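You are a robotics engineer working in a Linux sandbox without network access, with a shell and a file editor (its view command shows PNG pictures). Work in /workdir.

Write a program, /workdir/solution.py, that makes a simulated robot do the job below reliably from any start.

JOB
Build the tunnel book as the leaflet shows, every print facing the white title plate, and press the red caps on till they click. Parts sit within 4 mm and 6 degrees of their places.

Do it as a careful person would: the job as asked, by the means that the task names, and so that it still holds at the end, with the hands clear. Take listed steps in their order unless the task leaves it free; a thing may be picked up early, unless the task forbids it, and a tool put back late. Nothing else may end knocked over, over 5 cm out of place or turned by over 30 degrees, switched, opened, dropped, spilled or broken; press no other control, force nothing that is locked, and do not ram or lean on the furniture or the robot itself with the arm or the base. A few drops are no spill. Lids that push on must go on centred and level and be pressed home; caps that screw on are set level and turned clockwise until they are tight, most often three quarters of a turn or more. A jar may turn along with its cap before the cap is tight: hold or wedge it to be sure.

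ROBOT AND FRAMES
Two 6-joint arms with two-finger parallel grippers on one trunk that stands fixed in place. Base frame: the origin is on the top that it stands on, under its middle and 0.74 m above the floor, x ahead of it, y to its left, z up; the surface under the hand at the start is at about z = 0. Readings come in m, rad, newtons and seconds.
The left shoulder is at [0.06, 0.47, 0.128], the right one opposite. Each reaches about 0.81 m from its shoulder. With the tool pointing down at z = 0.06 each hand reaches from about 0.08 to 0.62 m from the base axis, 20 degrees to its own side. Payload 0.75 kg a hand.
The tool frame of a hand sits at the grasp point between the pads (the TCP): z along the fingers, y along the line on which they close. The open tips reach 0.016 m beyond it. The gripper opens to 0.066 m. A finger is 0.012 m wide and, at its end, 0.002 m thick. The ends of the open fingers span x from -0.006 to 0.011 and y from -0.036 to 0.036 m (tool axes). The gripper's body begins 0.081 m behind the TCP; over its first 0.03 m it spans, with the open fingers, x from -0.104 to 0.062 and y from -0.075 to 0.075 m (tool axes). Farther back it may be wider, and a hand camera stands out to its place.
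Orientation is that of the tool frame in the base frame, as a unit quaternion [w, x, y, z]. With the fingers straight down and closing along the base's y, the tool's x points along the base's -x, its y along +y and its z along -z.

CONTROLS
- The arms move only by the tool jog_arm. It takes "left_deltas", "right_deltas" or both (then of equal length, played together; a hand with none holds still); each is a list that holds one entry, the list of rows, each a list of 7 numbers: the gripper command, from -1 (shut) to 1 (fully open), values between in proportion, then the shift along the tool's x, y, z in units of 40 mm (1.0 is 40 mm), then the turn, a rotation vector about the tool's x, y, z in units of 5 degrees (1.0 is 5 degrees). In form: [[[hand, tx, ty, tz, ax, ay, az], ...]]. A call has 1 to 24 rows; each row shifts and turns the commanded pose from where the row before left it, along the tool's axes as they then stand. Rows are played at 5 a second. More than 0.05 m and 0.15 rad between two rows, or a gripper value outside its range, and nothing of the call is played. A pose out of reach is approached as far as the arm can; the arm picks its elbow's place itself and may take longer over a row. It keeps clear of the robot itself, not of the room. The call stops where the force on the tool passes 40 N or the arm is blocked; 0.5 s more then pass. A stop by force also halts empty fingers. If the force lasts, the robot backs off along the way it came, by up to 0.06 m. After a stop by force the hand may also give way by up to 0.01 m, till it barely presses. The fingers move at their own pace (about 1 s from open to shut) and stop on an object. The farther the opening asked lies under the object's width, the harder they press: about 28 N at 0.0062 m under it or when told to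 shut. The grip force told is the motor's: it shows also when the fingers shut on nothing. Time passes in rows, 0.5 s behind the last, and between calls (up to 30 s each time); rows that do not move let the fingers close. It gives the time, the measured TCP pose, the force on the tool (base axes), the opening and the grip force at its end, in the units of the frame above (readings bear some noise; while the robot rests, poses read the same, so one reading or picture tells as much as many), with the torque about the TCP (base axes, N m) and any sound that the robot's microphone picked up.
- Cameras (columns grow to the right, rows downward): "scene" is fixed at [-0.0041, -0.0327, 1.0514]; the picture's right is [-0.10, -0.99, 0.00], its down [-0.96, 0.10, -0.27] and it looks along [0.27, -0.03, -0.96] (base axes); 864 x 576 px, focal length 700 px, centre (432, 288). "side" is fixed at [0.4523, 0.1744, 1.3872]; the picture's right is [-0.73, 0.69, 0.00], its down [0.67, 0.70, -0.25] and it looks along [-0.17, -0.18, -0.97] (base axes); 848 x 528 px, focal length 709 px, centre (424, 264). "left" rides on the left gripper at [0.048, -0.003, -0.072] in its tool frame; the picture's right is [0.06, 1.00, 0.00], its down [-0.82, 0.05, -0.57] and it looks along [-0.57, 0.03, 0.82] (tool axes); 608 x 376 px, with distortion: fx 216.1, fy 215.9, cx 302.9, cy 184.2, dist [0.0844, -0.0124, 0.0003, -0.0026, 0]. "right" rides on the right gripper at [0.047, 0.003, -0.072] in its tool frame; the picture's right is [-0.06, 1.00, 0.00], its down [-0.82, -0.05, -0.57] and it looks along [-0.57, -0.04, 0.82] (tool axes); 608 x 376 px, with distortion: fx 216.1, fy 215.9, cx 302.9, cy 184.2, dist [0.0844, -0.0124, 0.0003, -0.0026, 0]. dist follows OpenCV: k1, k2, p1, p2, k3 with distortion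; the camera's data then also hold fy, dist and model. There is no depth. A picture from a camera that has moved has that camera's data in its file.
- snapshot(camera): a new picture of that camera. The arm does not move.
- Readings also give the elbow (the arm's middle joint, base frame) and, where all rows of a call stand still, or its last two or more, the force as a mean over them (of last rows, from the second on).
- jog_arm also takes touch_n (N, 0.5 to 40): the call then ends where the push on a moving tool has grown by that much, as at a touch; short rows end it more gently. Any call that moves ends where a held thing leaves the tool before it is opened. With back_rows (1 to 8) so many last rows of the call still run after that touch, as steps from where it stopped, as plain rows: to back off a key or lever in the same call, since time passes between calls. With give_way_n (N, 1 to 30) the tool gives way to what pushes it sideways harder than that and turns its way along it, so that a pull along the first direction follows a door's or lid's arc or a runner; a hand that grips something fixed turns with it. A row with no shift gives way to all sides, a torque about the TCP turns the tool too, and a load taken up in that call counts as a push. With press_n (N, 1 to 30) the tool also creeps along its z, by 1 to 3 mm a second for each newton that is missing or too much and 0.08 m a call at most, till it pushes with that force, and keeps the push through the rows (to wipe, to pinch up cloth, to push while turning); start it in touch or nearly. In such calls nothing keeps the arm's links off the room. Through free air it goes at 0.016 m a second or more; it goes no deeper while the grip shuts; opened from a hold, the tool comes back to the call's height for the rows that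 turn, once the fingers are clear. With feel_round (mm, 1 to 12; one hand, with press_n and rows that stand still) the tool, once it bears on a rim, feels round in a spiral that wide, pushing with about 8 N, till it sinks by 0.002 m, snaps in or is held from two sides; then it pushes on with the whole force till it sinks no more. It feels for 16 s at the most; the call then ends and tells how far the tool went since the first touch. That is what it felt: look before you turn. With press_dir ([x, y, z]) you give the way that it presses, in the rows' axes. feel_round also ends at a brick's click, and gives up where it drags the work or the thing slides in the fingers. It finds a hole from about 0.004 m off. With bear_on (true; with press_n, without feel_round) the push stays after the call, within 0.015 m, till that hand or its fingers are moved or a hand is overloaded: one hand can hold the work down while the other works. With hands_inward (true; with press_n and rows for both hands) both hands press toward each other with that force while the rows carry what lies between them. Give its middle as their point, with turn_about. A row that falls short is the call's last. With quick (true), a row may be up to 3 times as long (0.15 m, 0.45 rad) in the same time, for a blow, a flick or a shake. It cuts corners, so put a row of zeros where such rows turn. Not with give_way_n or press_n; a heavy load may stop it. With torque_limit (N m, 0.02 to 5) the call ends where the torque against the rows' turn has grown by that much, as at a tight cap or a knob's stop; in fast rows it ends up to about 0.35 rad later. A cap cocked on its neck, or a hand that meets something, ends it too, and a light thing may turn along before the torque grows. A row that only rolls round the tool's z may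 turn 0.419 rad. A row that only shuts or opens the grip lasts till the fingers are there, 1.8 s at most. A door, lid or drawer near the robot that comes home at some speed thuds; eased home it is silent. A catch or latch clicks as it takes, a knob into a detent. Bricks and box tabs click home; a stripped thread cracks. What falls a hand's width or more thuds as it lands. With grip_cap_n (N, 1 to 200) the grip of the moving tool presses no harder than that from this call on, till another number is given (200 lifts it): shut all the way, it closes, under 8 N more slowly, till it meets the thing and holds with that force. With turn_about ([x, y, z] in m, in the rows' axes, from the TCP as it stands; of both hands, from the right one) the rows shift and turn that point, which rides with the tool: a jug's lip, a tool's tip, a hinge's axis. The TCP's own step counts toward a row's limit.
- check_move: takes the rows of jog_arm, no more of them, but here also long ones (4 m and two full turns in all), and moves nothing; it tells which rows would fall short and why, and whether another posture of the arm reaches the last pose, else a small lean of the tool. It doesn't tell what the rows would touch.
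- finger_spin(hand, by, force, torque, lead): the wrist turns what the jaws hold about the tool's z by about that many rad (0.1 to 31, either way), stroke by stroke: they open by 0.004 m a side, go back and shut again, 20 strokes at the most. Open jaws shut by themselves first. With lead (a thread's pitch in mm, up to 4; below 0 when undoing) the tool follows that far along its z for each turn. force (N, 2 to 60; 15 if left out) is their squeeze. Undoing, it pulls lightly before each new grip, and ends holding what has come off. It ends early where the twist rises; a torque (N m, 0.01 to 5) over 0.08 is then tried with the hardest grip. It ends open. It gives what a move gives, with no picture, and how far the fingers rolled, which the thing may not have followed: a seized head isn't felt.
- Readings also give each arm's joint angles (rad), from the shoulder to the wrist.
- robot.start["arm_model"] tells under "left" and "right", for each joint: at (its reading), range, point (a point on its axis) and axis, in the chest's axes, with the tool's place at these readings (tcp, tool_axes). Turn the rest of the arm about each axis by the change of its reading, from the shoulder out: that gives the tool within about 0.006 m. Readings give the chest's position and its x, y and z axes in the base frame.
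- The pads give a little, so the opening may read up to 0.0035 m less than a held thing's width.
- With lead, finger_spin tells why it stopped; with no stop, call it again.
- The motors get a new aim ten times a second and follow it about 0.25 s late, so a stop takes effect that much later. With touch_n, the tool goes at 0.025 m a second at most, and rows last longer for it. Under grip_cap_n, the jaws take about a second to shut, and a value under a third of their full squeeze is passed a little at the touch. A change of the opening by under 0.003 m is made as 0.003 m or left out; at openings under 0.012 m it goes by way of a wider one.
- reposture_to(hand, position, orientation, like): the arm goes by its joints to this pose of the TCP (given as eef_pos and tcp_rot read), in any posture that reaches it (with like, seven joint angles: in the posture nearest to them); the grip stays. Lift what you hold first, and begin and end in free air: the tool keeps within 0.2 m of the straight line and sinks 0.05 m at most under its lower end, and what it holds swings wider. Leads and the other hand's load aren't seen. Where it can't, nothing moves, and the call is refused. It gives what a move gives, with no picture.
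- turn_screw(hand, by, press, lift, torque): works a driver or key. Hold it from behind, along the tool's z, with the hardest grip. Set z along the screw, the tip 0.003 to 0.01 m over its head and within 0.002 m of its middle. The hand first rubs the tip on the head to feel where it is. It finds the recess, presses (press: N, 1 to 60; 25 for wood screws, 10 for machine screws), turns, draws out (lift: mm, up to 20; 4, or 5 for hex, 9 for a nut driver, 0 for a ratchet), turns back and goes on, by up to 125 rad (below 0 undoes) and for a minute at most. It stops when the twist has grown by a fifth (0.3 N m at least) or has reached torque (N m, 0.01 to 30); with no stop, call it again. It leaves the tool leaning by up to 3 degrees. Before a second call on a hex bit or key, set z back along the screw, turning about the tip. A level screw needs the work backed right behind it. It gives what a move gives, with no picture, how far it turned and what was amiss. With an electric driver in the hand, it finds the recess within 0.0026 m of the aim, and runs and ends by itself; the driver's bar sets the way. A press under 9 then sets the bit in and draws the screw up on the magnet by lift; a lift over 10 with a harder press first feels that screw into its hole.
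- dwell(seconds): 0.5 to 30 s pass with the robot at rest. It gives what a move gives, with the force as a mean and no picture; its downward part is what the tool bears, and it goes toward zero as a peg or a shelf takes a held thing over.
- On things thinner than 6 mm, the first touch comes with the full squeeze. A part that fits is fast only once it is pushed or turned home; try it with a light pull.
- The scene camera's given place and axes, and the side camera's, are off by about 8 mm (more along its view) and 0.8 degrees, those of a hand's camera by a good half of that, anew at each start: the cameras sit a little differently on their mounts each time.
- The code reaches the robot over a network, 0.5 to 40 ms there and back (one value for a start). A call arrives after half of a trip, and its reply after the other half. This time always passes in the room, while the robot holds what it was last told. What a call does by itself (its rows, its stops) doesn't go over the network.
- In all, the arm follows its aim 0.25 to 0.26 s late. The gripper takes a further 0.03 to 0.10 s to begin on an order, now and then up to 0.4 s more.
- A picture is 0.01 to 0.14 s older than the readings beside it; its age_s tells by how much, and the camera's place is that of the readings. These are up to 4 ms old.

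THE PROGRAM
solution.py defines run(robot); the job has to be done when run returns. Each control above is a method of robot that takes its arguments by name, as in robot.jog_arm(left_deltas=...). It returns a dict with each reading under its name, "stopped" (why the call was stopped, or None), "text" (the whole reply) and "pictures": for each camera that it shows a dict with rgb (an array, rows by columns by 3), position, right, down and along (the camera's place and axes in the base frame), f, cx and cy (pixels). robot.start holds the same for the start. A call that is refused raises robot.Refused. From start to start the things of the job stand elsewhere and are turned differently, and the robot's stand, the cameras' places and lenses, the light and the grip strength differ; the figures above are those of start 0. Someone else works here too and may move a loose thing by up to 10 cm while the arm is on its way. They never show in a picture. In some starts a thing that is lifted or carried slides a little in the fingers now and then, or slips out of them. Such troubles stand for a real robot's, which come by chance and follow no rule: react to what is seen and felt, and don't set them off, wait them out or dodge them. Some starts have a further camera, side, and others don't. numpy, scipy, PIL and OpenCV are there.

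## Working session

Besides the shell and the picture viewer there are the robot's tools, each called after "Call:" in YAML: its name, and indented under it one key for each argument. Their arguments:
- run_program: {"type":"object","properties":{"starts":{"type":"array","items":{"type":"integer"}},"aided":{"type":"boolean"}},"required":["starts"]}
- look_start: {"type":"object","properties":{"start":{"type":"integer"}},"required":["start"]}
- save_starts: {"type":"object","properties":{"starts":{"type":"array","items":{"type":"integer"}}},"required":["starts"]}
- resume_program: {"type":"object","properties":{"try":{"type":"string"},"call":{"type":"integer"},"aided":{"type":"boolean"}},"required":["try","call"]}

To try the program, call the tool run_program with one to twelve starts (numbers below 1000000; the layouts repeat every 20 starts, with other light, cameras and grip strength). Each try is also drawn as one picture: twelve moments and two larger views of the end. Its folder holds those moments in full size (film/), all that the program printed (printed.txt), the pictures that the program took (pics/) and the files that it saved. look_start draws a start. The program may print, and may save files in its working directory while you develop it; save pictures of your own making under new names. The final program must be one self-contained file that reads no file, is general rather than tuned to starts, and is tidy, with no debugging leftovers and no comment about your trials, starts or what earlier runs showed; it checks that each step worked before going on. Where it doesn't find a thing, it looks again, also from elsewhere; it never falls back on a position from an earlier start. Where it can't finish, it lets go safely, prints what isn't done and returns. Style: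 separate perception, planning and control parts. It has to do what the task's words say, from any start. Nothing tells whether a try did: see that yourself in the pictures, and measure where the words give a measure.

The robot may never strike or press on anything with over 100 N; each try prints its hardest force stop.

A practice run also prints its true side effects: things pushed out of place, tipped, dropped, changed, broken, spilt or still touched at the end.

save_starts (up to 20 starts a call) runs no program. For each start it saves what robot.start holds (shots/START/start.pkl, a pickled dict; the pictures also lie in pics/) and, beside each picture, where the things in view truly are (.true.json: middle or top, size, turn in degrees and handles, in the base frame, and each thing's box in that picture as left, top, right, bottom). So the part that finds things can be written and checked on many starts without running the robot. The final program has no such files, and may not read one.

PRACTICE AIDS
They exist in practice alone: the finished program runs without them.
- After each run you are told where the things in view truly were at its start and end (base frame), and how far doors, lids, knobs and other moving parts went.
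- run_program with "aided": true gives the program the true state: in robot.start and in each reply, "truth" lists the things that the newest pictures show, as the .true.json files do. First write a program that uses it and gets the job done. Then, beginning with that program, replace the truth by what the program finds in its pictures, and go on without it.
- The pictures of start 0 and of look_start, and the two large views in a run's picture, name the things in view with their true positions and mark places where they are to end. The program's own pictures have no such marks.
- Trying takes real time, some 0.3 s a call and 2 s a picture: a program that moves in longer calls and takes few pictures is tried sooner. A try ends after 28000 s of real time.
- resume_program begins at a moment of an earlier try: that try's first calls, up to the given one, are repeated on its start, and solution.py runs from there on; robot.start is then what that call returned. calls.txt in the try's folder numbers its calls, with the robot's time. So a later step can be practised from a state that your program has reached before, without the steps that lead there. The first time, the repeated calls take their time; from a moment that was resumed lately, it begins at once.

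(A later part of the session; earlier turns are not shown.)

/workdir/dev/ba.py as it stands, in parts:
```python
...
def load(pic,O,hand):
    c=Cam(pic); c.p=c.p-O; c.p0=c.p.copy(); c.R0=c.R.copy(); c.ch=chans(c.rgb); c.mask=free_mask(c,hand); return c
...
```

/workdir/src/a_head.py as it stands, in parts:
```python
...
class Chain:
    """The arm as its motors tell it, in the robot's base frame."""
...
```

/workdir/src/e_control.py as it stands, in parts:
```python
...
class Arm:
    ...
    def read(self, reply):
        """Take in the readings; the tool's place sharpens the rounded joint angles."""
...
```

```bash
cd /workdir; cat src/e_control.py; cat dev/x1.py; cat dev/z_dev.py; cat dev/build.sh
```

```text
# ======================================================================================
# Control: one arm, steered by its joints through the friction of its motors
# ======================================================================================

OPEN = 0.066


class Arm:
    """Moves one arm to true poses in the kit frame and takes its pictures."""

    ROW_SHIFT, ROW_TURN, MAX_ROWS = 0.04, np.radians(5), 24
    LAG = 1e-3 * np.array([[-2.5, -9.0, -8.0, -2.5, -2.5, -3.0], [2.5, 28.0, 8.0, 2.5, 7.0, 3.0]])

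    def __init__(self, robot, side):
        self.robot, self.side = robot, side
        self.chain = Chain(robot.start, side)
        self.read(robot.start)
        picture = robot.start["pictures"].get(side) or robot.snapshot(camera=side)["pictures"][side]
        axes = np.array([picture["right"], picture["down"], picture["along"]]).T
        mount = self.chain.pose(self.q).inverse() @ Pose(picture["position"], nearest_rotation(axes))
        self.calibration = Calibration(self.chain, mount)
        self.aim = self.q.copy()
        self.lag = self.LAG.copy()
        self.heading = np.zeros(6, int)
        self.grip = 1.0

    def read(self, reply):
        """Take in the readings; the tool's place sharpens the rounded joint angles."""
        q = np.array(reply[self.side + "_joint angles"])[Chain.USED]
        tool, jacobian = self.chain.jacobian(q)
        rows = jacobian[:3]
        miss = np.array(reply[self.side + "_eef_pos"]) - tool.p
        self.q = q + rows.T @ np.linalg.solve(rows @ rows.T + 0.03 * np.eye(3), miss)
        self.opening = reply[self.side + "_opening"]
        self.squeeze = reply[self.side + "_grip_force"]
        self.force = np.array(reply.get(self.side + "_mean force", reply[self.side + "_ft_force"]))

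    @property
    def tool(self):
        return self.calibration.tool(self.q)

    def synchronise(self):
        """Give the motors a known aim where the arm stands."""
        here = self.chain.pose(self.q)
        x, y, z, w = Rotation.from_matrix(here.R).as_quat()
        like = np.zeros(7)
        like[Chain.USED] = self.aim = self.q.copy()
        self.read(self.robot.reposture_to(hand=self.side, position=here.p.tolist(), orientation=[w, x, y, z],
                                          like=like.tolist()))
        self.lag = self.LAG.copy()

    def play(self, aims, **options):
        """Send the motors through these joint aims, one row each; tells why it stopped, if it did."""
        rows, last = [], self.chain.pose(self.aim)
        for aim in aims:
            pose = self.chain.pose(aim)
            step = last.step_to(pose)
            pieces = int(max(np.linalg.norm(step[:3]) / 0.048, np.linalg.norm(step[3:]) / 0.145)) + 1
            for _ in range(pieces):
                shift, twist = step[:3] @ last.R / pieces, step[3:] @ last.R / pieces
                rows.append([self.grip, *(shift / self.ROW_SHIFT).tolist(), *(twist / self.ROW_TURN).tolist()])
                last = last.nudged(step / pieces)
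        for first in range(0, len(rows), self.MAX_ROWS):
            reply = self.robot.jog_arm(**{self.side + "_deltas": [rows[first:first + self.MAX_ROWS]]}, **options)
            self.read(reply)
            if reply["stopped"] or "out of reach" in reply["text"]:
                self.aim = self.q.copy()
                return reply["stopped"] or "out of reach"
        self.aim = np.array(aims[-1])
        return None

    def follow(self, path, rest=1):
        """Drive the joints along a path, leading each by the lag of its friction."""
        aims, reached = [], self.q.copy()
        for q in path:
            moving = np.abs(q - reached) > 3e-4
            self.heading[moving] = (q < reached)[moving]
            reached[moving] = q[moving]
            aims.append(q - self.lag[self.heading, range(6)])
        before = self.q.copy()
        stop = self.play(aims + aims[-1:] * rest)
        return stop

    def set_opening(self, width):
        self.grip = float(np.clip(2 * width / OPEN - 1, -1, 1))
        self.play([self.aim])

    def look(self):
        picture = self.robot.snapshot(camera=self.side)["pictures"][self.side]
        view = View(picture, self.calibration.camera(self.q))
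        for finger in finger_solids(self.opening):
            view.blank_out(self.tool(finger), 4)
        return view


def finger_solids(opening):
    corners = np.array([(x, y, z) for z, xs, ys in ((0.017, (-0.006, 0.007), (0, 0.003)), (-0.04, (-0.015, 0.018), (0, 0.03)),
                                                    (-0.06, (-0.015, 0.018), (0, 0.035))) for x in xs for y in ys])
    return [(corners + Y * opening / 2) * (1, s, 1) for s in (-1, 1)]


def straight(arm, goal, speed=0.03, spin=0.12):
    start = arm.tool
    step = start.step_to(goal)
    count = int(max(np.linalg.norm(step[:3]) / speed, np.linalg.norm(step[3:]) / spin)) + 1
    path, q = [], arm.q
    for k in range(1, count + 1):
        q = arm.calibration.solve(start.nudged(step * k / count), q)
        path.append(q)
    return path


def joint_path(q0, q1, pace=0.07):
    count = int(np.abs((q1 - q0) / (1, 1, 1, 2, 2, 2)).max() / pace) + 1
    return [q0 + (q1 - q0) * k / count for k in range(1, count + 1)]

def calibrate(arm):
    sg = 1 if arm.side == 'left' else -1
    cal = arm.calibration
    q = cal.solve(Pose((0.32, 0.06 * sg, 0.25), leaning(-100 * sg, 35)), np.array([0.9, 0.2, 1.2, 0.3, 1.0, 2.4]))
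    arm.follow(joint_path(arm.q, q), 2)
    view = arm.look()
    kit = search_kit(view); dbg('kit', kit.p * 1e3, np.degrees(turn_vector(kit.R)))
    cal.restart(kit)
    for k, (p, az, lean) in enumerate([(None, 0, 0), ((0.0, 0.03, 0.2), 90, 35), ((0.06, 0.06, 0.18), 70, 40), ((-0.05, 0.0, 0.18), 100, 45), ((-0.03, 0.1, 0.19), 120, 15), ((-0.03, 0.08, 0.17), 170, 5),
                                    ((0.0, 0.1, 0.17), 230, 10), ((0.03, 0.2, 0.2), 100, 35), ((-0.04, 0.15, 0.2), 60, 50)]):
        if p is not None:
            q = cal.solve(Pose(np.multiply(p, (1, sg, 1)), leaning(-az * sg, lean)), arm.q)
            if q is None: dbg('no ik'); continue
            arm.follow(joint_path(arm.q, q), 2)
            view = arm.look()
        view.pose = pred = cal.camera(arm.q)
        doubt = cal.camera_doubt(arm.q)
        spread = np.sqrt(np.trace(doubt[:3, :3])) / 0.25 * 216
        reaches = [r for r in (10, 7, 5, 3, 2, 1.5) if r < 3 + 4 * spread]
        boxes = [box_between(*b) for b in (HOLDER, RACK, BASE)] + [box_between((x - .002, .175, .018), (x + .002, .285, .123)) for x in RACK_X] + [box_between((x - .008, -.158, .018), (x + .008, -.142, .141)) for x in HOLDER_X]
        fit_camera(view, lambda e: fixture_outline(e), boxes, np.linalg.inv(doubt), reaches[:-1])
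        fit = fit_camera(view, lambda e: fixture_outline(e, SLOT_X), boxes, trust(0.005, 0.03), (2, 1.5, 1.5))
        dbg(arm.side, k, spread, fit.agreeing, fit.tried, pred.step_to(fit.pose) * 1e3)
        if fit.agreeing > 0.5 * fit.tried: cal.add(arm.q, fit)
    dbg(cal.values * 1e3); dbg(np.sqrt(np.diag(cal.covariance)) * 1e3)

def goto(arm, p, az, lean):
    q = arm.calibration.solve(Pose(p, leaning(az, lean)), arm.q)
    return arm.follow(joint_path(arm.q, q), 1)

def run(robot):
    L, R = Arm(robot, 'left'), Arm(robot, 'right')
    for a, sg in ((L, 1), (R, -1)):
        q0 = a.q.copy(); a.synchronise(); dbg('sync', (a.q - q0) * 1e3)
        a.follow(straight(a, Pose((0.27, 0.33 * sg, 0.25), a.tool.R)))
    calibrate(L); goto(L, (-0.03, 0.3, 0.22), -90, 20)
    calibrate(R); goto(R, (-0.03, -0.3, 0.22), 90, 20)
    pickle.dump({a.side: (a.calibration.values, a.calibration.mount.p, a.calibration.mount.R) for a in (L, R)}, open('cal.pkl', 'wb'))
    goto(L, (0, 0.0, 0.19), -90, 35)
    for sg in (1, -1):
        q0 = L.q.copy()
        L.follow([q0 + sg * 0.006])
        for k in range(30):
            q1 = L.q.copy(); L.play([L.aim + sg * 0.0007]); dbg('ramp', (L.q - q1) * 1e3, (L.q - L.aim) * 1e3)
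    # pictures of the right hand
    goto(L, (0.0, 0.12, 0.2), -90, 75)
    for az in (180, 90):
        goto(R, (0.0, -0.12, 0.17), az, 0); R.play([R.aim]*2)
        v = L.look(); pickle.dump((v.pose.p, v.pose.R, R.tool.p, R.tool.R), open(f'hand{az}.pkl', 'wb'))
        robot.snapshot(camera='scene')


# ---------------------------------------------------------------- development wrapper
import pickle, time, sys, traceback
class Recorder:
    def __init__(s, robot):
        s._r = robot; s.start = robot.start; s.Refused = robot.Refused; s.log = []; s.t0=time.time()
    def __getattr__(s, name):
        def call(**kw):
            try: out = getattr(s._r, name)(**kw)
            except s.Refused as e:
                s.log.append(dict(name=name, kw=kw, refused=str(e))); raise
            keep = dict(out); keep['pictures'] = {c: {k: v for k, v in p.items() if k != 'rgb'} for c, p in out.get('pictures', {}).items()}
            s.log.append(dict(name=name, kw=kw, out=keep)); return out
        return call
    def save(s):
        pickle.dump(dict(start=s.start, log=s.log), open('log.pkl', 'wb'))
_LOG = []; _REC = [None]
def dbg(*a):
    n = len(_REC[0].log) if _REC[0] is not None else 0
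    _LOG.append(f'[{n}] ' + ' '.join(np.array2string(x, precision=2, suppress_small=True, max_line_width=250) if isinstance(x, np.ndarray) else f'{x:.2f}' if isinstance(x, float) else str(x) for x in a))
_inner = run
def run(robot):
    r = Recorder(robot); _REC[0] = r
    try: _inner(r)
    except BaseException:
        dbg(traceback.format_exc()); raise
    finally:
        r.save(); open('dbg.txt', 'w').write('\n'.join(_LOG) + '\n')
#!/bin/bash
cd /workdir; cat "$@" dev/z_dev.py > solution.py; python3 -c "import ast;ast.parse(open('solution.py').read())"
```

View /workdir/start0/pics/000_scene.png

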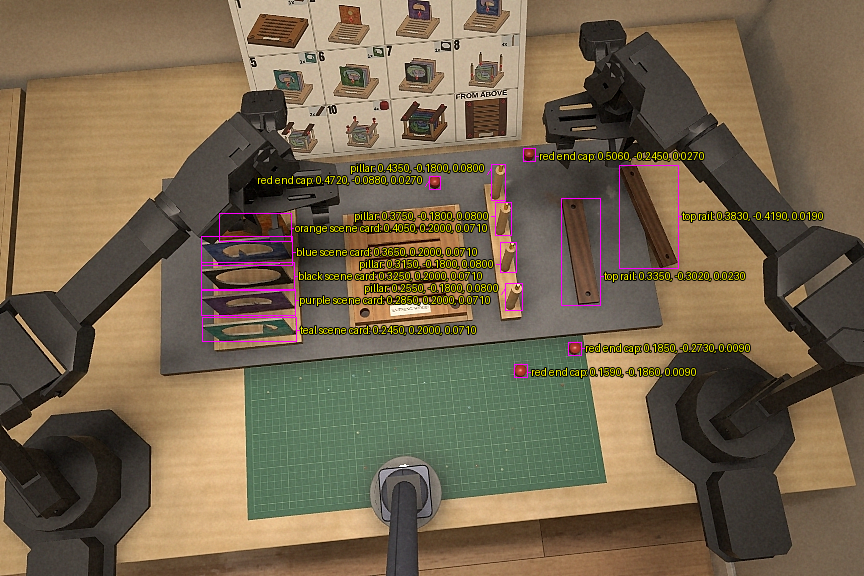

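```bash
cd /workdir; cat runs/006_start4/dbg.txt | head -40; cat runs/006_start4/calls.txt | tail -30; ls runs/006_start4/pics runs/006_start4/film; python3 -c "
import json
d=json.load(open('shots/0/pics/000_scene.true.json'))
print(json.dumps(d)[:3500])"
```

```text
[1] sync [ 0.62  3.7   0.11 -1.71  0.26  0.  ]
[3] sync [ 0.14  7.37 -0.28  0.07  1.56 -0.  ]
[6] kit [270.62  13.91   0.  ] [0. 0. 0.]
[6] left 0 52.76 250 258 [-21.01  -6.85 -12.18  18.91 -59.53 -27.61]
[8] left 1 2.38 256 265 [-0.92 -2.33 -0.47  4.29 -0.93  0.69]
[10] left 2 2.20 187 195 [ 1.58 -2.43  0.73 -0.47  0.47 -1.83]
[12] left 3 1.60 217 229 [-0.79 -2.03 -0.62 -1.27  2.68 -4.51]
[14] left 4 1.22 144 149 [ 0.16  0.15  0.16 -0.08 -0.86  2.82]
[16] left 5 1.20 167 173 [-0.17 -0.14  0.08  2.91  2.54  0.1 ]
[18] left 6 1.12 197 201 [-0.48 -0.29  0.77  2.56  2.73  1.77]
[21] left 7 1.13 121 146 [ 0.43  1.1   0.82 -4.94 -2.92 -1.68]
[23] left 8 0.87 249 282 [ 0.72  0.71 -0.08  0.24  0.8  -1.51]
[23] [290.06  25.26   0.    -1.63   3.85  12.69   0.01   8.26  -9.42 -45.78   2.66 -22.48  -1.47   8.8   -6.86   5.1    5.36  13.63   6.41   1.2 ]
[23] [0.79 0.74 1.26 1.59 1.44 2.22 1.   3.38 4.84 1.5  2.23 7.96 1.96 3.87 0.39 0.41 0.77 1.3  1.07 7.72]
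[26] kit [281.83  14.97   0.  ] [0. 0. 0.]
[26] right 0 52.81 237 260 [ -2.5    0.21  12.34 -12.68 -10.3   -4.12]
[28] right 1 2.54 243 255 [-0.46 -2.04 -0.15  3.12  0.78  2.76]
[30] right 2 2.73 197 214 [ 1.25 -0.66  0.14 -0.98  1.21  1.78]
[32] right 3 1.50 201 222 [ 0.2  -0.4  -0.27 -0.62 -0.47 -3.13]
[34] right 4 1.30 179 199 [-0.33  1.52  0.12 -2.29  2.47 -0.89]
[36] right 5 1.27 197 217 [ 0.02 -0.67 -0.16 -0.33  0.68  0.41]
[38] right 6 1.08 183 201 [-0.13 -0.54 -0.31  1.08 -2.33 -2.3 ]
[41] right 7 1.03 135 166 [ 0.89 -1.98  0.51  4.75  0.25 -0.39]
[43] right 8 0.89 240 277 [-0.14 -0.83 -0.37  2.57 -1.09 -0.26]
[43] [287.57  18.77   0.4   -0.33   0.69  -3.79   0.     3.97 -13.   -16.7    2.4   12.48  -2.71   9.26   8.09   1.9   -7.75   4.19  -3.71   0.77]
[43] [0.82 0.82 1.32 1.64 1.45 2.35 1.   3.92 5.24 1.49 2.23 7.96 1.99 3.87 0.4  0.51 0.82 1.3  1.11 7.71]
[47] ramp [-0.19  0.26 -0.62  0.04  1.49 -0.  ] [ 0.41  3.1  -3.9  -9.43 -1.66  5.3 ]
[48] ramp [2.09 0.07 4.43 1.96 0.27 0.  ] [ 1.8   2.46 -0.17 -8.17 -2.09  4.6 ]
[49] ramp [-0.09  0.01  2.34  5.08 -0.44 -0.  ] [ 1.01  1.77  1.47 -3.79 -3.23  3.9 ]
[50] ramp [-0.06  0.49  6.14  1.79  0.55 -3.  ] [ 0.25  1.56  6.91 -2.7  -3.38  0.2 ]
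[51] ramp [-0.09  3.8   1.28 -3.91  4.59  3.  ] [-0.55  4.67  7.49 -7.31  0.51  2.5 ]
[52] ramp [-0.09 -0.12  0.09  3.96  0.09  0.  ] [-1.34  3.85  6.87 -4.05 -0.1   1.8 ]
[53] ramp [ 0.23  0.07 -0.07  0.08 -0.04 -1.  ] [-1.81  3.22  6.1  -4.67 -0.84  0.1 ]
[54] ramp [ 0.04 -0.07  0.24  0.97  0.19  0.  ] [-2.46  2.45  5.65 -4.4  -1.36 -0.6 ]
[55] ramp [ 1.24 -0.06  0.06 -0.22 -0.03 -0.  ] [-1.92  1.68  5.   -5.32 -2.09 -1.3 ]
[56] ramp [0.43 1.85 0.28 4.06 1.92 0.  ] [-2.2   2.84  4.58 -1.96 -0.86 -2.  ]
[57] ramp [0. 0. 0. 0. 0. 0.] [-2.9   2.14  3.88 -2.66 -1.56 -2.7 ]
[58] ramp [ 0.64 -0.27  2.76  0.39 -0.63  0.  ] [-2.96  1.17  5.94 -2.97 -2.89 -3.4 ]
[59] ramp [ 2.14  3.05  0.08 -3.96  2.41  7.  ] [-1.52  3.52  5.32 -7.63 -1.18  2.9 ]
[60] ramp [ 0.83  0.03  0.19 -0.08  0.09 -0.  ] [-1.39  2.85  4.81 -8.41 -1.79  2.2 ]
87 99.0 s jog_arm
88 99.8 s jog_arm
89 100.5 s jog_arm
90 101.2 s jog_arm
91 102.0 s jog_arm
92 102.7 s jog_arm
93 103.5 s jog_arm
94 104.2 s jog_arm
95 104.9 s jog_arm
96 105.7 s jog_arm
97 106.4 s jog_arm
98 107.1 s jog_arm
99 107.9 s jog_arm
100 108.6 s jog_arm
101 109.3 s jog_arm
102 110.1 s jog_arm
103 110.8 s jog_arm
104 111.5 s jog_arm
105 112.4 s jog_arm
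106 113.1 s jog_arm
107 113.9 s jog_arm
108 116.8 s jog_arm
109 121.9 s jog_arm
110 122.9 s jog_arm
111 122.9 s snapshot
112 122.9 s snapshot
113 126.1 s jog_arm
114 127.0 s jog_arm
115 127.0 s snapshot
116 127.1 s snapshot
runs/006_start4/film:
00_0s.png
01_12s.png
02_23s.png
03_41s.png
04_53s.png
05_65s.png
06_75s.png
07_86s.png
08_96s.png
09_113s.png
10_123s.png
11_127s.png

runs/006_start4/pics:
000_left.json
000_left.png
000_right.json
000_right.png
000_scene.json
000_scene.png
000_side.json
000_side.png
007_left.json
007_left.png
010_left.json
010_left.png
012_left.json
012_left.png
014_left.json
014_left.png
017_left.json
017_left.png
019_left.json
019_left.png
022_left.json
022_left.png
026_left.json
026_left.png
028_left.json
028_left.png
032_right.json
032_right.png
035_right.json
035_right.png
037_right.json
037_right.png
039_right.json
039_right.png
042_right.json
042_right.png
044_right.json
044_right.png
047_right.json
047_right.png
051_right.json
051_right.png
053_right.json
053_right.png
132_left.json
132_left.png
133_scene.json
133_scene.png
136_left.json
136_left.png
137_scene.json
137_scene.png
{"time_s": 0.0, "things": [{"name": "black scene card", "centre": [0.325, 0.2, 0.071], "size": [0.11, 0.003, 0.105], "yaw": -90.0, "tilt": 0, "foot_top_z": [0.018, 0.123], "box": [201, 262, 294, 290]}, {"name": "green scene card", "centre": [0.445, 0.2, 0.071], "size": [0.11, 0.003, 0.105], "yaw": -90.0, "tilt": 0, "foot_top_z": [0.018, 0.123]}, {"name": "teal scene card", "centre": [0.245, 0.2, 0.071], "size": [0.11, 0.003, 0.105], "yaw": -90.0, "tilt": 0, "foot_top_z": [0.018, 0.123], "box": [202, 317, 296, 341]}, {"name": "blue scene card", "centre": [0.365, 0.2, 0.071], "size": [0.11, 0.003, 0.105], "yaw": -90.0, "tilt": 0, "foot_top_z": [0.018, 0.123], "box":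 [201, 236, 292, 265]}, {"name": "purple scene card", "centre": [0.285, 0.2, 0.071], "size": [0.11, 0.003, 0.105], "yaw": -90.0, "tilt": 0, "foot_top_z": [0.018, 0.123], "box": [201, 289, 295, 315]}, {"name": "orange scene card", "centre": [0.405, 0.2, 0.071], "size": [0.11, 0.003, 0.105], "yaw": -90.0, "tilt": 0, "foot_top_z": [0.018, 0.123], "box": [219, 213, 291, 241]}, {"name": "pillar", "centre": [0.255, -0.18, 0.08], "size": [0.014, 0.014, 0.123], "yaw": 90.0, "tilt": 0, "foot_top_z": [0.018, 0.141], "box": [505, 283, 522, 310]}, {"name": "pillar", "centre": [0.315, -0.18, 0.08], "size": [0.014, 0.014, 0.123], "yaw": 90.0, "tilt": 0, "foot_top_z": [0.018, 0.141], "box": [500, 242, 516, 272]}, {"name": "pillar", "centre": [0.375, -0.18, 0.08], "size": [0.014, 0.014, 0.123], "yaw": 90.0, "tilt": 0, "foot_top_z": [0.018, 0.141], "box": [495, 202, 511, 235]}, {"name": "pillar", "centre": [0.435, -0.18, 0.08], "size": [0.014, 0.014, 0.123], "yaw": 90.0, "tilt": 0, "foot_top_z": [0.018, 0.141], "box": [491, 164, 505, 200]}, {"name": "top rail", "centre": [0.335, -0.302, 0.023], "size": [0.032, 0.172, 0.009], "yaw": -90.0, "tilt": 0, "foot_top_z": [0.018, 0.027], "box": [561, 198, 600, 305]}, {"name": "top rail", "centre": [0.383, -0.419, 0.019], "size": [0.032, 0.172, 0.009], "yaw": -74.0, "tilt": 23, "foot_top_z": [0.0, 0.038], "box": [619, 165, 678, 268]}, {"name": "red end cap", "centre": [0.185, -0.273, 0.009], "size": [0.018, 0.018, 0.017], "yaw": 177.0, "tilt": 0, "foot_top_z": [0.0, 0.017], "box": [568, 342, 581, 355]}, {"name": "red end cap", "centre": [0.159, -0.186, 0.009], "size": [0.018, 0.018, 0.017], "yaw": 9.0, "tilt": 0, "foot_top_z": [0.0, 0.017], "box": [514, 364, 527, 377]}, {"name": "red end cap", "centre": [0.506, -0.245, 0.027], "size": [0.018, 0.018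, 0.017], "yaw": 35.0, "tilt": 0, "foot_top_z": [0.018, 0.035], "box": [523, 148, 535, 161]}, {"name": "red end cap", "centre": [0.472, -0.088, 0.027], "size": [0.018, 0.018, 0.017], "yaw": 53.0, "tilt": 0, "foot_top_z": [0.018, 0.035], "box": [429, 176, 440, 189]}]}
```

```bash
cd /workdir; cat dev/mont.py; python3 dev/mont.py 2 1.3 runs/006_start4/pics/010_left.png runs/006_start4/pics/019_left.png runs/006_start4/pics/132_left.png runs/006_start4/pics/136_left.png; cp v/a.png v/b.png; python3 dev/mont.py 2 1.0 runs/006_start4/pics/133_scene.png runs/006_start4/pics/137_scene.png runs/006_start4/film/04_53s.png runs/006_start4/film/10_123s.png
```

```text
import sys, cv2, numpy as np
def mont(ims, cols, out, scale=1.0, labels=None):
    h=max(i.shape[0] for i in ims); w=max(i.shape[1] for i in ims)
    T=[]
    for k,i in enumerate(ims):
        t=np.zeros((h,w,3),np.uint8); t[:i.shape[0],:i.shape[1]]=i
        if scale!=1: t=cv2.resize(t,None,fx=scale,fy=scale,interpolation=cv2.INTER_CUBIC if scale>1 else cv2.INTER_AREA)
        if labels: cv2.putText(t,str(labels[k]),(5,18),0,0.55,(0,255,255),1,cv2.LINE_AA)
        T.append(t)
    while len(T)%cols: T.append(np.zeros_like(T[0]))
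    cv2.imwrite(out,np.vstack([np.hstack(T[r:r+cols]) for r in range(0,len(T),cols)]))
if __name__=='__main__':
    cols=int(sys.argv[1]); sc=float(sys.argv[2]); fs=sys.argv[3:]
    mont([cv2.imread(f) for f in fs],cols,'/workdir/v/a.png',sc,[f.split('/')[-1] for f in fs])
```

View /workdir/v/b.png

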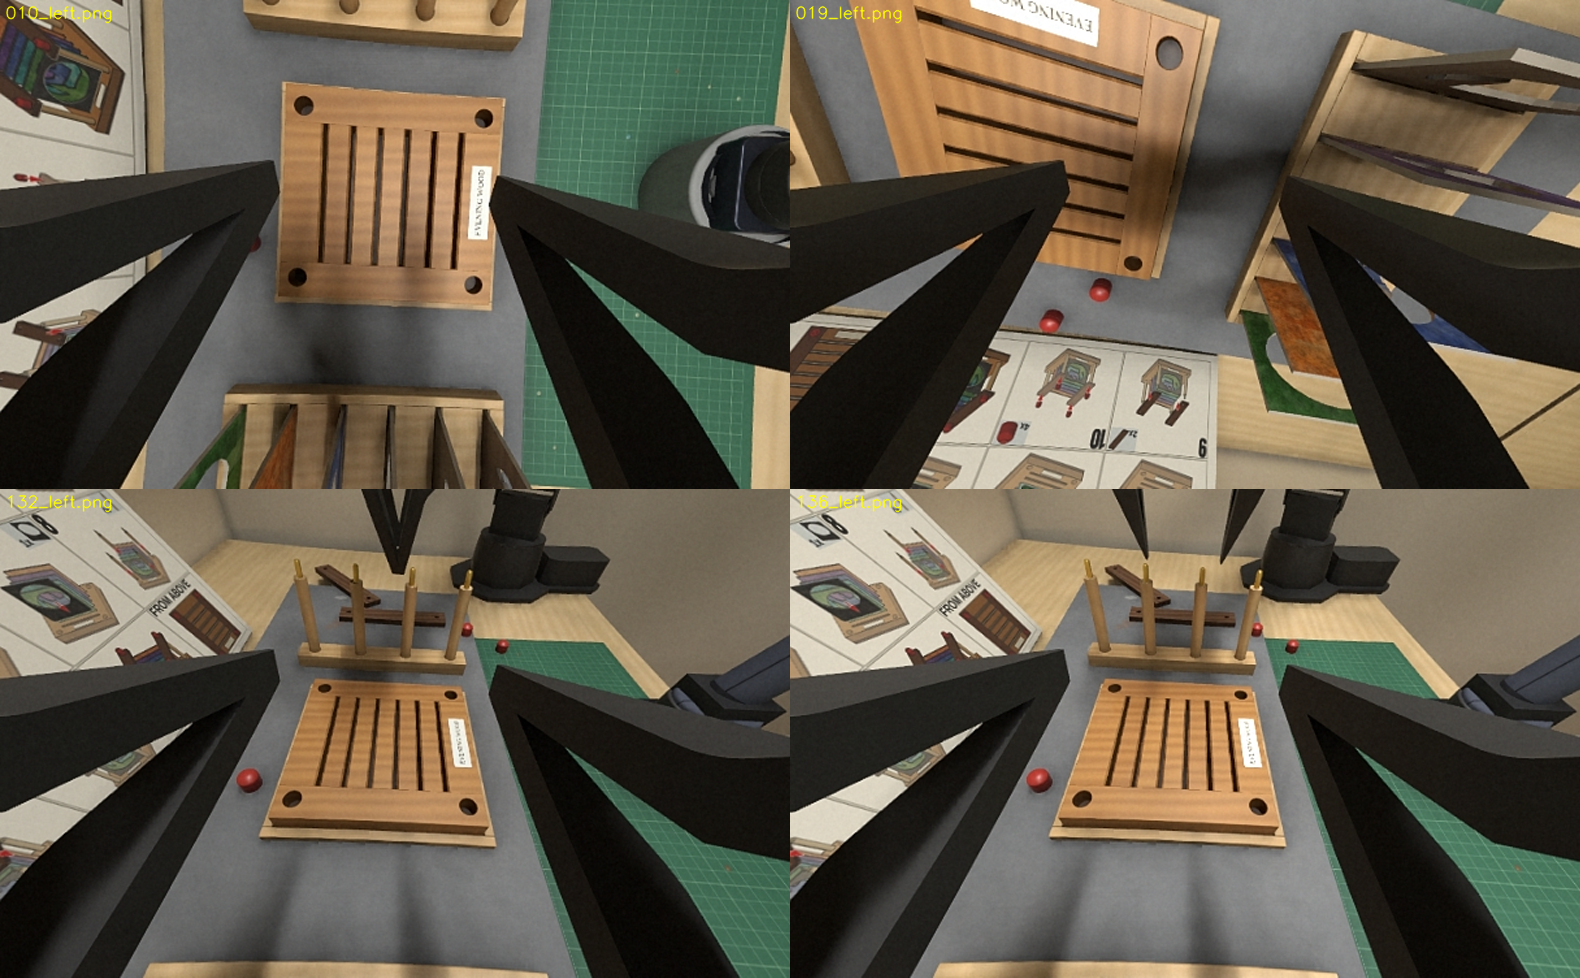

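View /workdir/v/a.png

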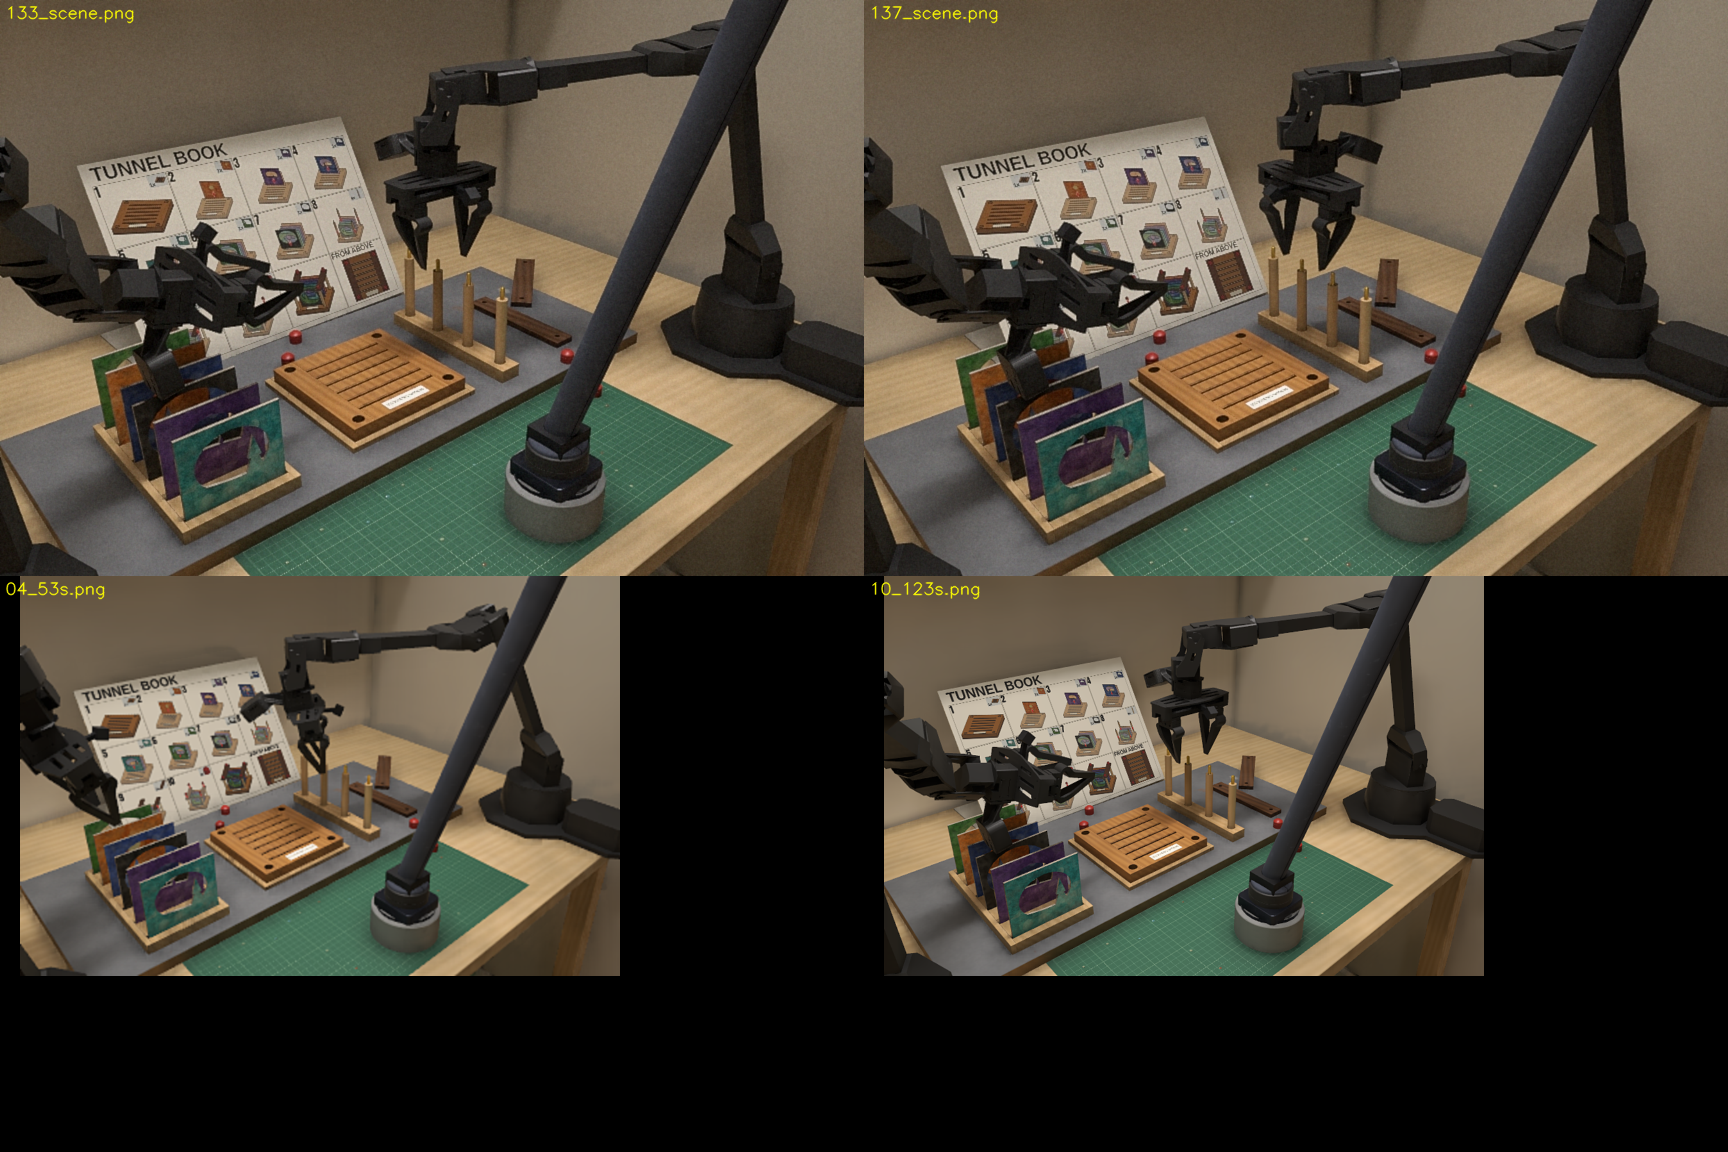

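```bash
cd /workdir; cat > dev/t_ramp.py <<'EOF'
import pickle, numpy as np, sys
exec(open('/workdir/src/a_head.py').read())
np.set_printoptions(precision=1, suppress=True, linewidth=200)
d=pickle.load(open('/workdir/runs/006_start4/log.pkl','rb'))
ch=Chain(d['start'],'left')
for i in range(45,77):
    c=d['log'][i]; o=c['out']
    print(i, np.array(c['kw']['left_deltas'][0][0][1:])*np.r_[40,40,40,87.27,87.27,87.27], np.array(o['left_eef_pos'])*1e3, np.array(o['left_joint angles'])[[0,1,3,4,5,6]]*1e3, np.array(o['left_ft_force']))
print(d['log'][50]['out']['text'])
EOF
python3 dev/t_ramp.py; sed -n 40,90p runs/006_start4/dbg.txt
```

```text
45 [-18.2   6.1  14.6 -32.1 -52.  -20.1] [280.6  23.1 172.7] [ 970.  190. 1630.  473.  890. 2389.] [ 1.5 -1.8  3.6]
46 [-0.4  0.5  0.5 -1.8 -1.4 -1.1] [280.6  23.1 172.7] [ 970.  190. 1630.  473.  892. 2389.] [ 0.4 -1.3  4.4]
47 [-0.4  0.5  0.5 -1.8 -1.4 -1.1] [278.8  23.4 171.1] [ 972.  190. 1634.  475.  892. 2389.] [ 2.2 -3.3  4.3]
48 [-0.4  0.5  0.5 -1.8 -1.4 -1.1] [278.1  23.3 170.6] [ 972.  190. 1637.  480.  892. 2389.] [ 1.4 -2.6  5.3]
49 [-0.4  0.5  0.5 -1.8 -1.4 -1.1] [277.   24.5 168.1] [ 972.  190. 1642.  482.  892. 2386.] [ 2.8 -4.5  6.2]
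50 [-0.4  0.5  0.5 -1.8 -1.4 -1.1] [276.7  25.5 165.2] [ 972.  194. 1644.  478.  897. 2389.] [-5.   7.3 -1.3]
51 [-0.4  0.5  0.5 -1.8 -1.4 -1.1] [276.3  25.2 165.5] [ 972.  194. 1644.  482.  897. 2389.] [-2.9  2.2  1.5]
52 [-0.4  0.5  0.5 -1.8 -1.4 -1.1] [276.2  25.1 165.5] [ 972.  194. 1644.  482.  897. 2388.] [ 2.7 -2.6  4.7]
53 [-0.4  0.5  0.5 -1.8 -1.4 -1.1] [276.   25.1 165.5] [ 972.  194. 1644.  483.  897. 2388.] [ 2.8 -2.5  5.4]
54 [-0.4  0.5  0.5 -1.8 -1.4 -1.1] [275.5  24.9 165.5] [ 974.  194. 1644.  483.  897. 2388.] [ 1.8 -1.   3.9]
55 [-0.4  0.5  0.5 -1.8 -1.4 -1.1] [274.6  24.6 164.6] [ 974.  195. 1644.  487.  899. 2388.] [-2.7  3.5  1.8]
56 [-0.4  0.5  0.5 -1.8 -1.4 -1.1] [274.6  24.6 164.6] [ 974.  195. 1644.  487.  899. 2388.] [0.3 1.2 2.7]
57 [-0.4  0.5  0.5 -1.8 -1.4 -1.1] [274.   24.8 163.8] [ 974.  195. 1648.  487.  899. 2388.] [ 3.2 -2.3  6.2]
58 [-0.4  0.5  0.5 -1.8 -1.4 -1.1] [273.1  25.  161.9] [ 976.  199. 1648.  483.  901. 2395.] [-2.5  5.8  0.5]
59 [-0.4  0.5  0.5 -1.8 -1.4 -1.1] [272.7  24.9 161.8] [ 977.  199. 1648.  483.  901. 2395.] [-1.9  1.7  0.9]
60 [-0.4  0.5  0.5 -1.8 -1.4 -1.1] [272.2  24.5 161.1] [ 977.  201. 1648.  485.  902. 2395.] [-2.9  3.7  1.6]
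61 [-0.4  0.5  0.5 -1.8 -1.4 -1.1] [271.9  24.6 160.9] [ 977.  201. 1648.  487.  902. 2395.] [ 2.  -4.8  4.8]
62 [-0.4  0.5  0.5 -1.8 -1.4 -1.1] [271.5  24.4 160.7] [ 979.  201. 1648.  487.  902. 2395.] [ 2.9 -3.6  6.3]
63 [-0.4  0.5  0.5 -1.8 -1.4 -1.1] [270.5  24.4 160.4] [ 979.  201. 1651.  492.  902. 2395.] [ 0.3 -0.6  3.1]
64 [-0.4  0.5  0.5 -1.8 -1.4 -1.1] [270.3  24.6 160.1] [ 979.  201. 1651.  492.  902. 2395.] [ 2.6 -3.4  5. ]
65 [-0.4  0.5  0.5 -1.8 -1.4 -1.1] [269.2  25.3 158.5] [ 979.  201. 1656.  492.  902. 2395.] [ 3.1 -2.5  5.6]
66 [-0.4  0.5  0.5 -1.8 -1.4 -1.1] [268.6  25.4 157.4] [ 983.  201. 1658.  489.  901. 2400.] [-1.7  3.5  1.7]
67 [-0.4  0.5  0.5 -1.8 -1.4 -1.1] [266.8  24.8 156.3] [ 986.  202. 1658.  487.  901. 2405.] [-2.6  5.1  0.4]
68 [-0.4  0.5  0.5 -1.8 -1.4 -1.1] [265.9  25.1 156.3] [ 986.  202. 1658.  489.  906. 2405.] [-3.8  4.4 -0.3]
69 [-0.4  0.5  0.5 -1.8 -1.4 -1.1] [265.7  25.  155.8] [ 986.  202. 1658.  490.  906. 2405.] [-2.7  2.6  1.8]
70 [-0.4  0.5  0.5 -1.8 -1.4 -1.1] [265.7  25.  155.8] [ 986.  202. 1658.  490.  906. 2405.] [-1.4  3.2  2.3]
71 [-0.4  0.5  0.5 -1.8 -1.4 -1.1] [265.6  25.  155.8] [ 986.  202. 1658.  490.  906. 2405.] [ 2.2 -2.7  5.5]
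72 [-0.4  0.5  0.5 -1.8 -1.4 -1.1] [265.3  24.7 156. ] [ 986.  202. 1658.  494.  906. 2405.] [-0.8  0.3  3.4]
73 [-0.4  0.5  0.5 -1.8 -1.4 -1.1] [265.2  24.6 156.1] [ 986.  202. 1658.  494.  906. 2405.] [ 0.5 -0.8  4.6]
74 [-0.4  0.5  0.5 -1.8 -1.4 -1.1] [263.7  25.5 154.6] [ 988.  202. 1663.  496.  906. 2405.] [ 3.3 -2.7  5.9]
75 [-0.4  0.5  0.5 -1.8 -1.4 -1.1] [262.4  25.  154.3] [ 990.  202. 1663.  497.  906. 2407.] [0.1 0.9 1.5]
76 [ 10.6  -4.8 -18.4  42.4  44.2  23.9] [266.5  25.8 155.2] [ 988.  201. 1663.  480.  899. 2410.] [ 1.9 -3.3 -6.2]
time: 72.3
left_eef_pos: [0.2767, 0.0255, 0.1652]
left_tcp_rot: [0.231, 0.702, -0.652, 0.172]
left_ft_force: [-5.0, 7.3, -1.3]
left_torque: [-0.17, -0.15, 0.11]
left_opening: 0.0659
left_grip_force: 0.0
left_joint angles: [0.972, 0.194, 0.0, 1.644, 0.478, 0.897, 2.389]
left_elbow: [0.126, 0.374, 0.4109]
right_eef_pos: [0.2479, -0.2813, 0.2278]
right_tcp_rot: [-0.134, 0.688, 0.698, 0.143]
right_ft_force: [0.1, 1.6, -8.1]
right_torque: [0.12, -0.25, -0.14]
right_opening: 0.0659
right_grip_force: 0.0
right_joint angles: [0.543, -0.469, 0.0, 2.075, 0.34, 1.33, 2.051]
right_elbow: [-0.011, -0.513, 0.423]
left joints allow a turn about the tool's z of: [5.411, -0.524]
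chest position: [0.0001, 0.0001, 0.1282]
chest axes: [[1.0, 0.0, 0.0], [0.0, 1.0, 0.0], [0.0, 0.0, 1.0]]
[60] ramp [ 0.83  0.03  0.19 -0.08  0.09 -0.  ] [-1.39  2.85  4.81 -8.41 -1.79  2.2 ]
[61] ramp [ 0.51  1.94 -0.38  2.21  0.84  0.  ] [-1.58  4.09  3.73 -6.9  -1.66  1.5 ]
[62] ramp [-0.14  0.1   0.67  1.85  0.38  0.  ] [-2.42  3.49  3.7  -5.75 -1.98  0.8 ]
[63] ramp [ 1.11  0.29  0.09 -0.27 -0.15 -0.  ] [-2.01  3.08  3.09 -6.72 -2.83  0.1 ]
[64] ramp [ 0.22 -0.52  2.58  5.14 -0.06  0.  ] [-2.49  1.87  4.96 -2.28 -3.59 -0.6 ]
[65] ramp [ 0.1   0.09  0.6  -0.07  0.36  0.  ] [-3.09  1.26  4.86 -3.05 -3.93 -1.3 ]
[66] ramp [ 0.87 -0.16  4.65  0.31 -0.06  0.  ] [-2.92  0.4   8.81 -3.44 -4.69 -2.  ]
[67] ramp [ 2.28  0.43  1.93 -3.49 -1.41  5.  ] [-1.34  0.12 10.04 -7.63 -6.8   2.3 ]
[68] ramp [ 4.11  1.51  0.53 -1.78  0.29  5.  ] [  2.07   0.93   9.86 -10.11  -7.21   6.6 ]
[69] ramp [ 0.03 -0.08 -0.28  2.06  4.85 -0.  ] [ 1.39  0.15  8.88 -8.75 -3.06  5.9 ]
[70] ramp [ 0.16  0.8   0.36  0.97 -0.04 -0.  ] [ 0.85  0.26  8.55 -8.48 -3.8   5.2 ]
[71] ramp [0. 0. 0. 0. 0. 0.] [ 0.15 -0.44  7.85 -9.18 -4.5   4.5 ]
[72] ramp [ 0.14 -0.05  0.07  0.03  0.08  0.  ] [-0.41 -1.19  7.22 -9.86 -5.12  3.8 ]
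[73] ramp [-0.23  0.09  0.08  3.92 -0.01 -0.  ] [-1.34 -1.8   6.59 -6.64 -5.83  3.1 ]
[74] ramp [ 0.23 -0.08 -0.13  0.09 -0.03  0.  ] [-1.81 -2.58  5.76 -7.25 -6.55  2.4 ]
[75] ramp [ 1.16 -0.64  5.33  1.72  0.34 -0.  ] [-1.34 -3.92 10.4  -6.23 -6.91  1.7 ]
[76] ramp [2.44 0.39 0.41 1.05 0.17 2.  ] [ 0.4  -4.23 10.11 -5.88 -7.44  3.  ]
[78] ramp [ -3.06  -1.41   0.29   5.21   0.09 -10.  ] [ 3.89 31.19 13.49 -2.39  6.2   2.7 ]
[79] ramp [-1.1  -1.69  0.83 -7.46 -3.71  5.  ] [ 3.48 30.2  15.02 -9.15  3.19  8.4 ]
[80] ramp [-0.14  0.05 -0.07 -0.03 -0.08 -0.  ] [ 4.04 30.96 15.65 -8.48  3.8   9.1 ]
[81] ramp [-1.54 -0.09  0.04  3.84 -0.01 -7.  ] [ 3.2  31.56 16.39 -3.94  4.5   2.8 ]
[82] ramp [-2.27 -0.12 -0.28  0.54  0.07  0.  ] [ 1.63 32.15 16.81 -2.7   5.27  3.5 ]
[83] ramp [-0.51  0.04 -0.07 -0.14 -0.12 -2.  ] [ 1.82 32.89 17.45 -2.13  5.85  2.2 ]
[84] ramp [-1.17 -0.87 -1.19 -3.72 -0.72 -1.  ] [ 1.34 32.72 16.95 -5.15  5.83  1.9 ]
[85] ramp [ 0.23 -0.28 -0.92 -1.78 -0.46  0.  ] [ 2.27 33.15 16.74 -6.23  6.07  2.6 ]
[86] ramp [ 0.02  0.62 -3.17 -0.14  0.31 -0.  ] [ 2.99 34.47 14.26 -5.67  7.08  3.3 ]
[87] ramp [-2.74 -0.09 -3.39 -0.43 -0.42 -0.  ] [ 0.95 35.08 11.57 -5.4   7.36  4.  ]
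[88] ramp [-0.05  0.03 -0.27  0.03 -0.19 -0.  ] [ 1.61 35.81 12.   -4.67  7.87  4.7 ]
[89] ramp [0. 0. 0. 0. 0. 0.] [ 2.31 36.51 12.7  -3.97  8.57  5.4 ]
[90] ramp [-1.45 -1.31  0.87 -3.   -3.62 -4.  ] [ 1.56 35.9  14.28 -6.27  5.65  2.1 ]
[91] ramp [ 0.29 -0.1  -0.26  0.13 -2.1  -2.  ] [ 2.55 36.5  14.71 -5.44  4.25  0.8 ]
[92] ramp [-2.54 -0.44 -3.28 -0.26  0.56 -1.  ] [ 0.71 36.75 12.13 -5.    5.5   0.5 ]
[93] ramp [-1.76 -0.18 -0.24  0.11 -0.06  1.  ] [-0.35 37.28 12.59 -4.19  6.14  2.2 ]
[94] ramp [ -0.1   -2.46   0.13   4.94  -8.12 -12.  ] [ 0.26 35.52 13.42  1.45 -1.28 -9.1 ]
[95] ramp [-0.85 -1.41 -0.43  2.1  -0.46 -0.  ] [ 0.11 34.81 13.69  4.25 -1.04 -8.4 ]
[96] ramp [-0.51 -0.24 -0.18 -0.11 -0.09 -0.  ] [ 0.29 35.27 14.21  4.84 -0.44 -7.7 ]
[97] ramp [-1.01 -0.3  -0.3   0.33  0.03  0.  ] [-0.02 35.67 14.6   5.87  0.29 -7.  ]
[98] ramp [-0.5  -2.53  0.66 -7.24 -5.45  5.  ] [ 0.18 33.84 15.96 -0.67 -4.46 -1.3 ]
[99] ramp [ 0.   -0.45  0.16 -2.03 -0.09 -0.  ] [ 0.88 34.09 16.83 -2.   -3.85 -0.6 ]
[100] ramp [-0.23  0.08  0.13 -0.09  0.03  2.  ] [ 1.35 34.87 17.65 -1.39 -3.12  2.1 ]
[101] ramp [ 0.53  0.09 -0.24 -6.81 -0.12  0.  ] [ 2.58 35.65 18.11 -7.5  -2.54  2.8 ]
[102] ramp [-0.04 -0.49 -2.2   0.03  0.03  0.  ] [ 3.24 35.86 16.61 -6.77 -1.8   3.5 ]
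[103] ramp [-0.64 -0.4  -0.9   3.81  0.13 -3.  ] [ 3.3  36.16 16.41 -2.26 -0.97  1.2 ]
[104] ramp [-1.55 -0.06 -0.6   0.22 -0.31 -2.  ] [ 2.45 36.8  16.51 -1.34 -0.58 -0.1 ]
[105] ramp [-3.04 -0.09 -5.32 -2.11  4.46  0.  ] [ 0.12 37.41 11.89 -2.75  4.58  0.6 ]
[106] ramp [ 0.33 -0.28 -1.61 -2.81 -0.25  0.  ] [ 1.14 37.83 10.98 -4.86  5.02  1.3 ]
[107] ramp [ 0.11 -0.32  0.35 -0.02 -3.65  0.  ] [ 1.96 38.2  12.04 -4.18  2.08  2.  ]
```

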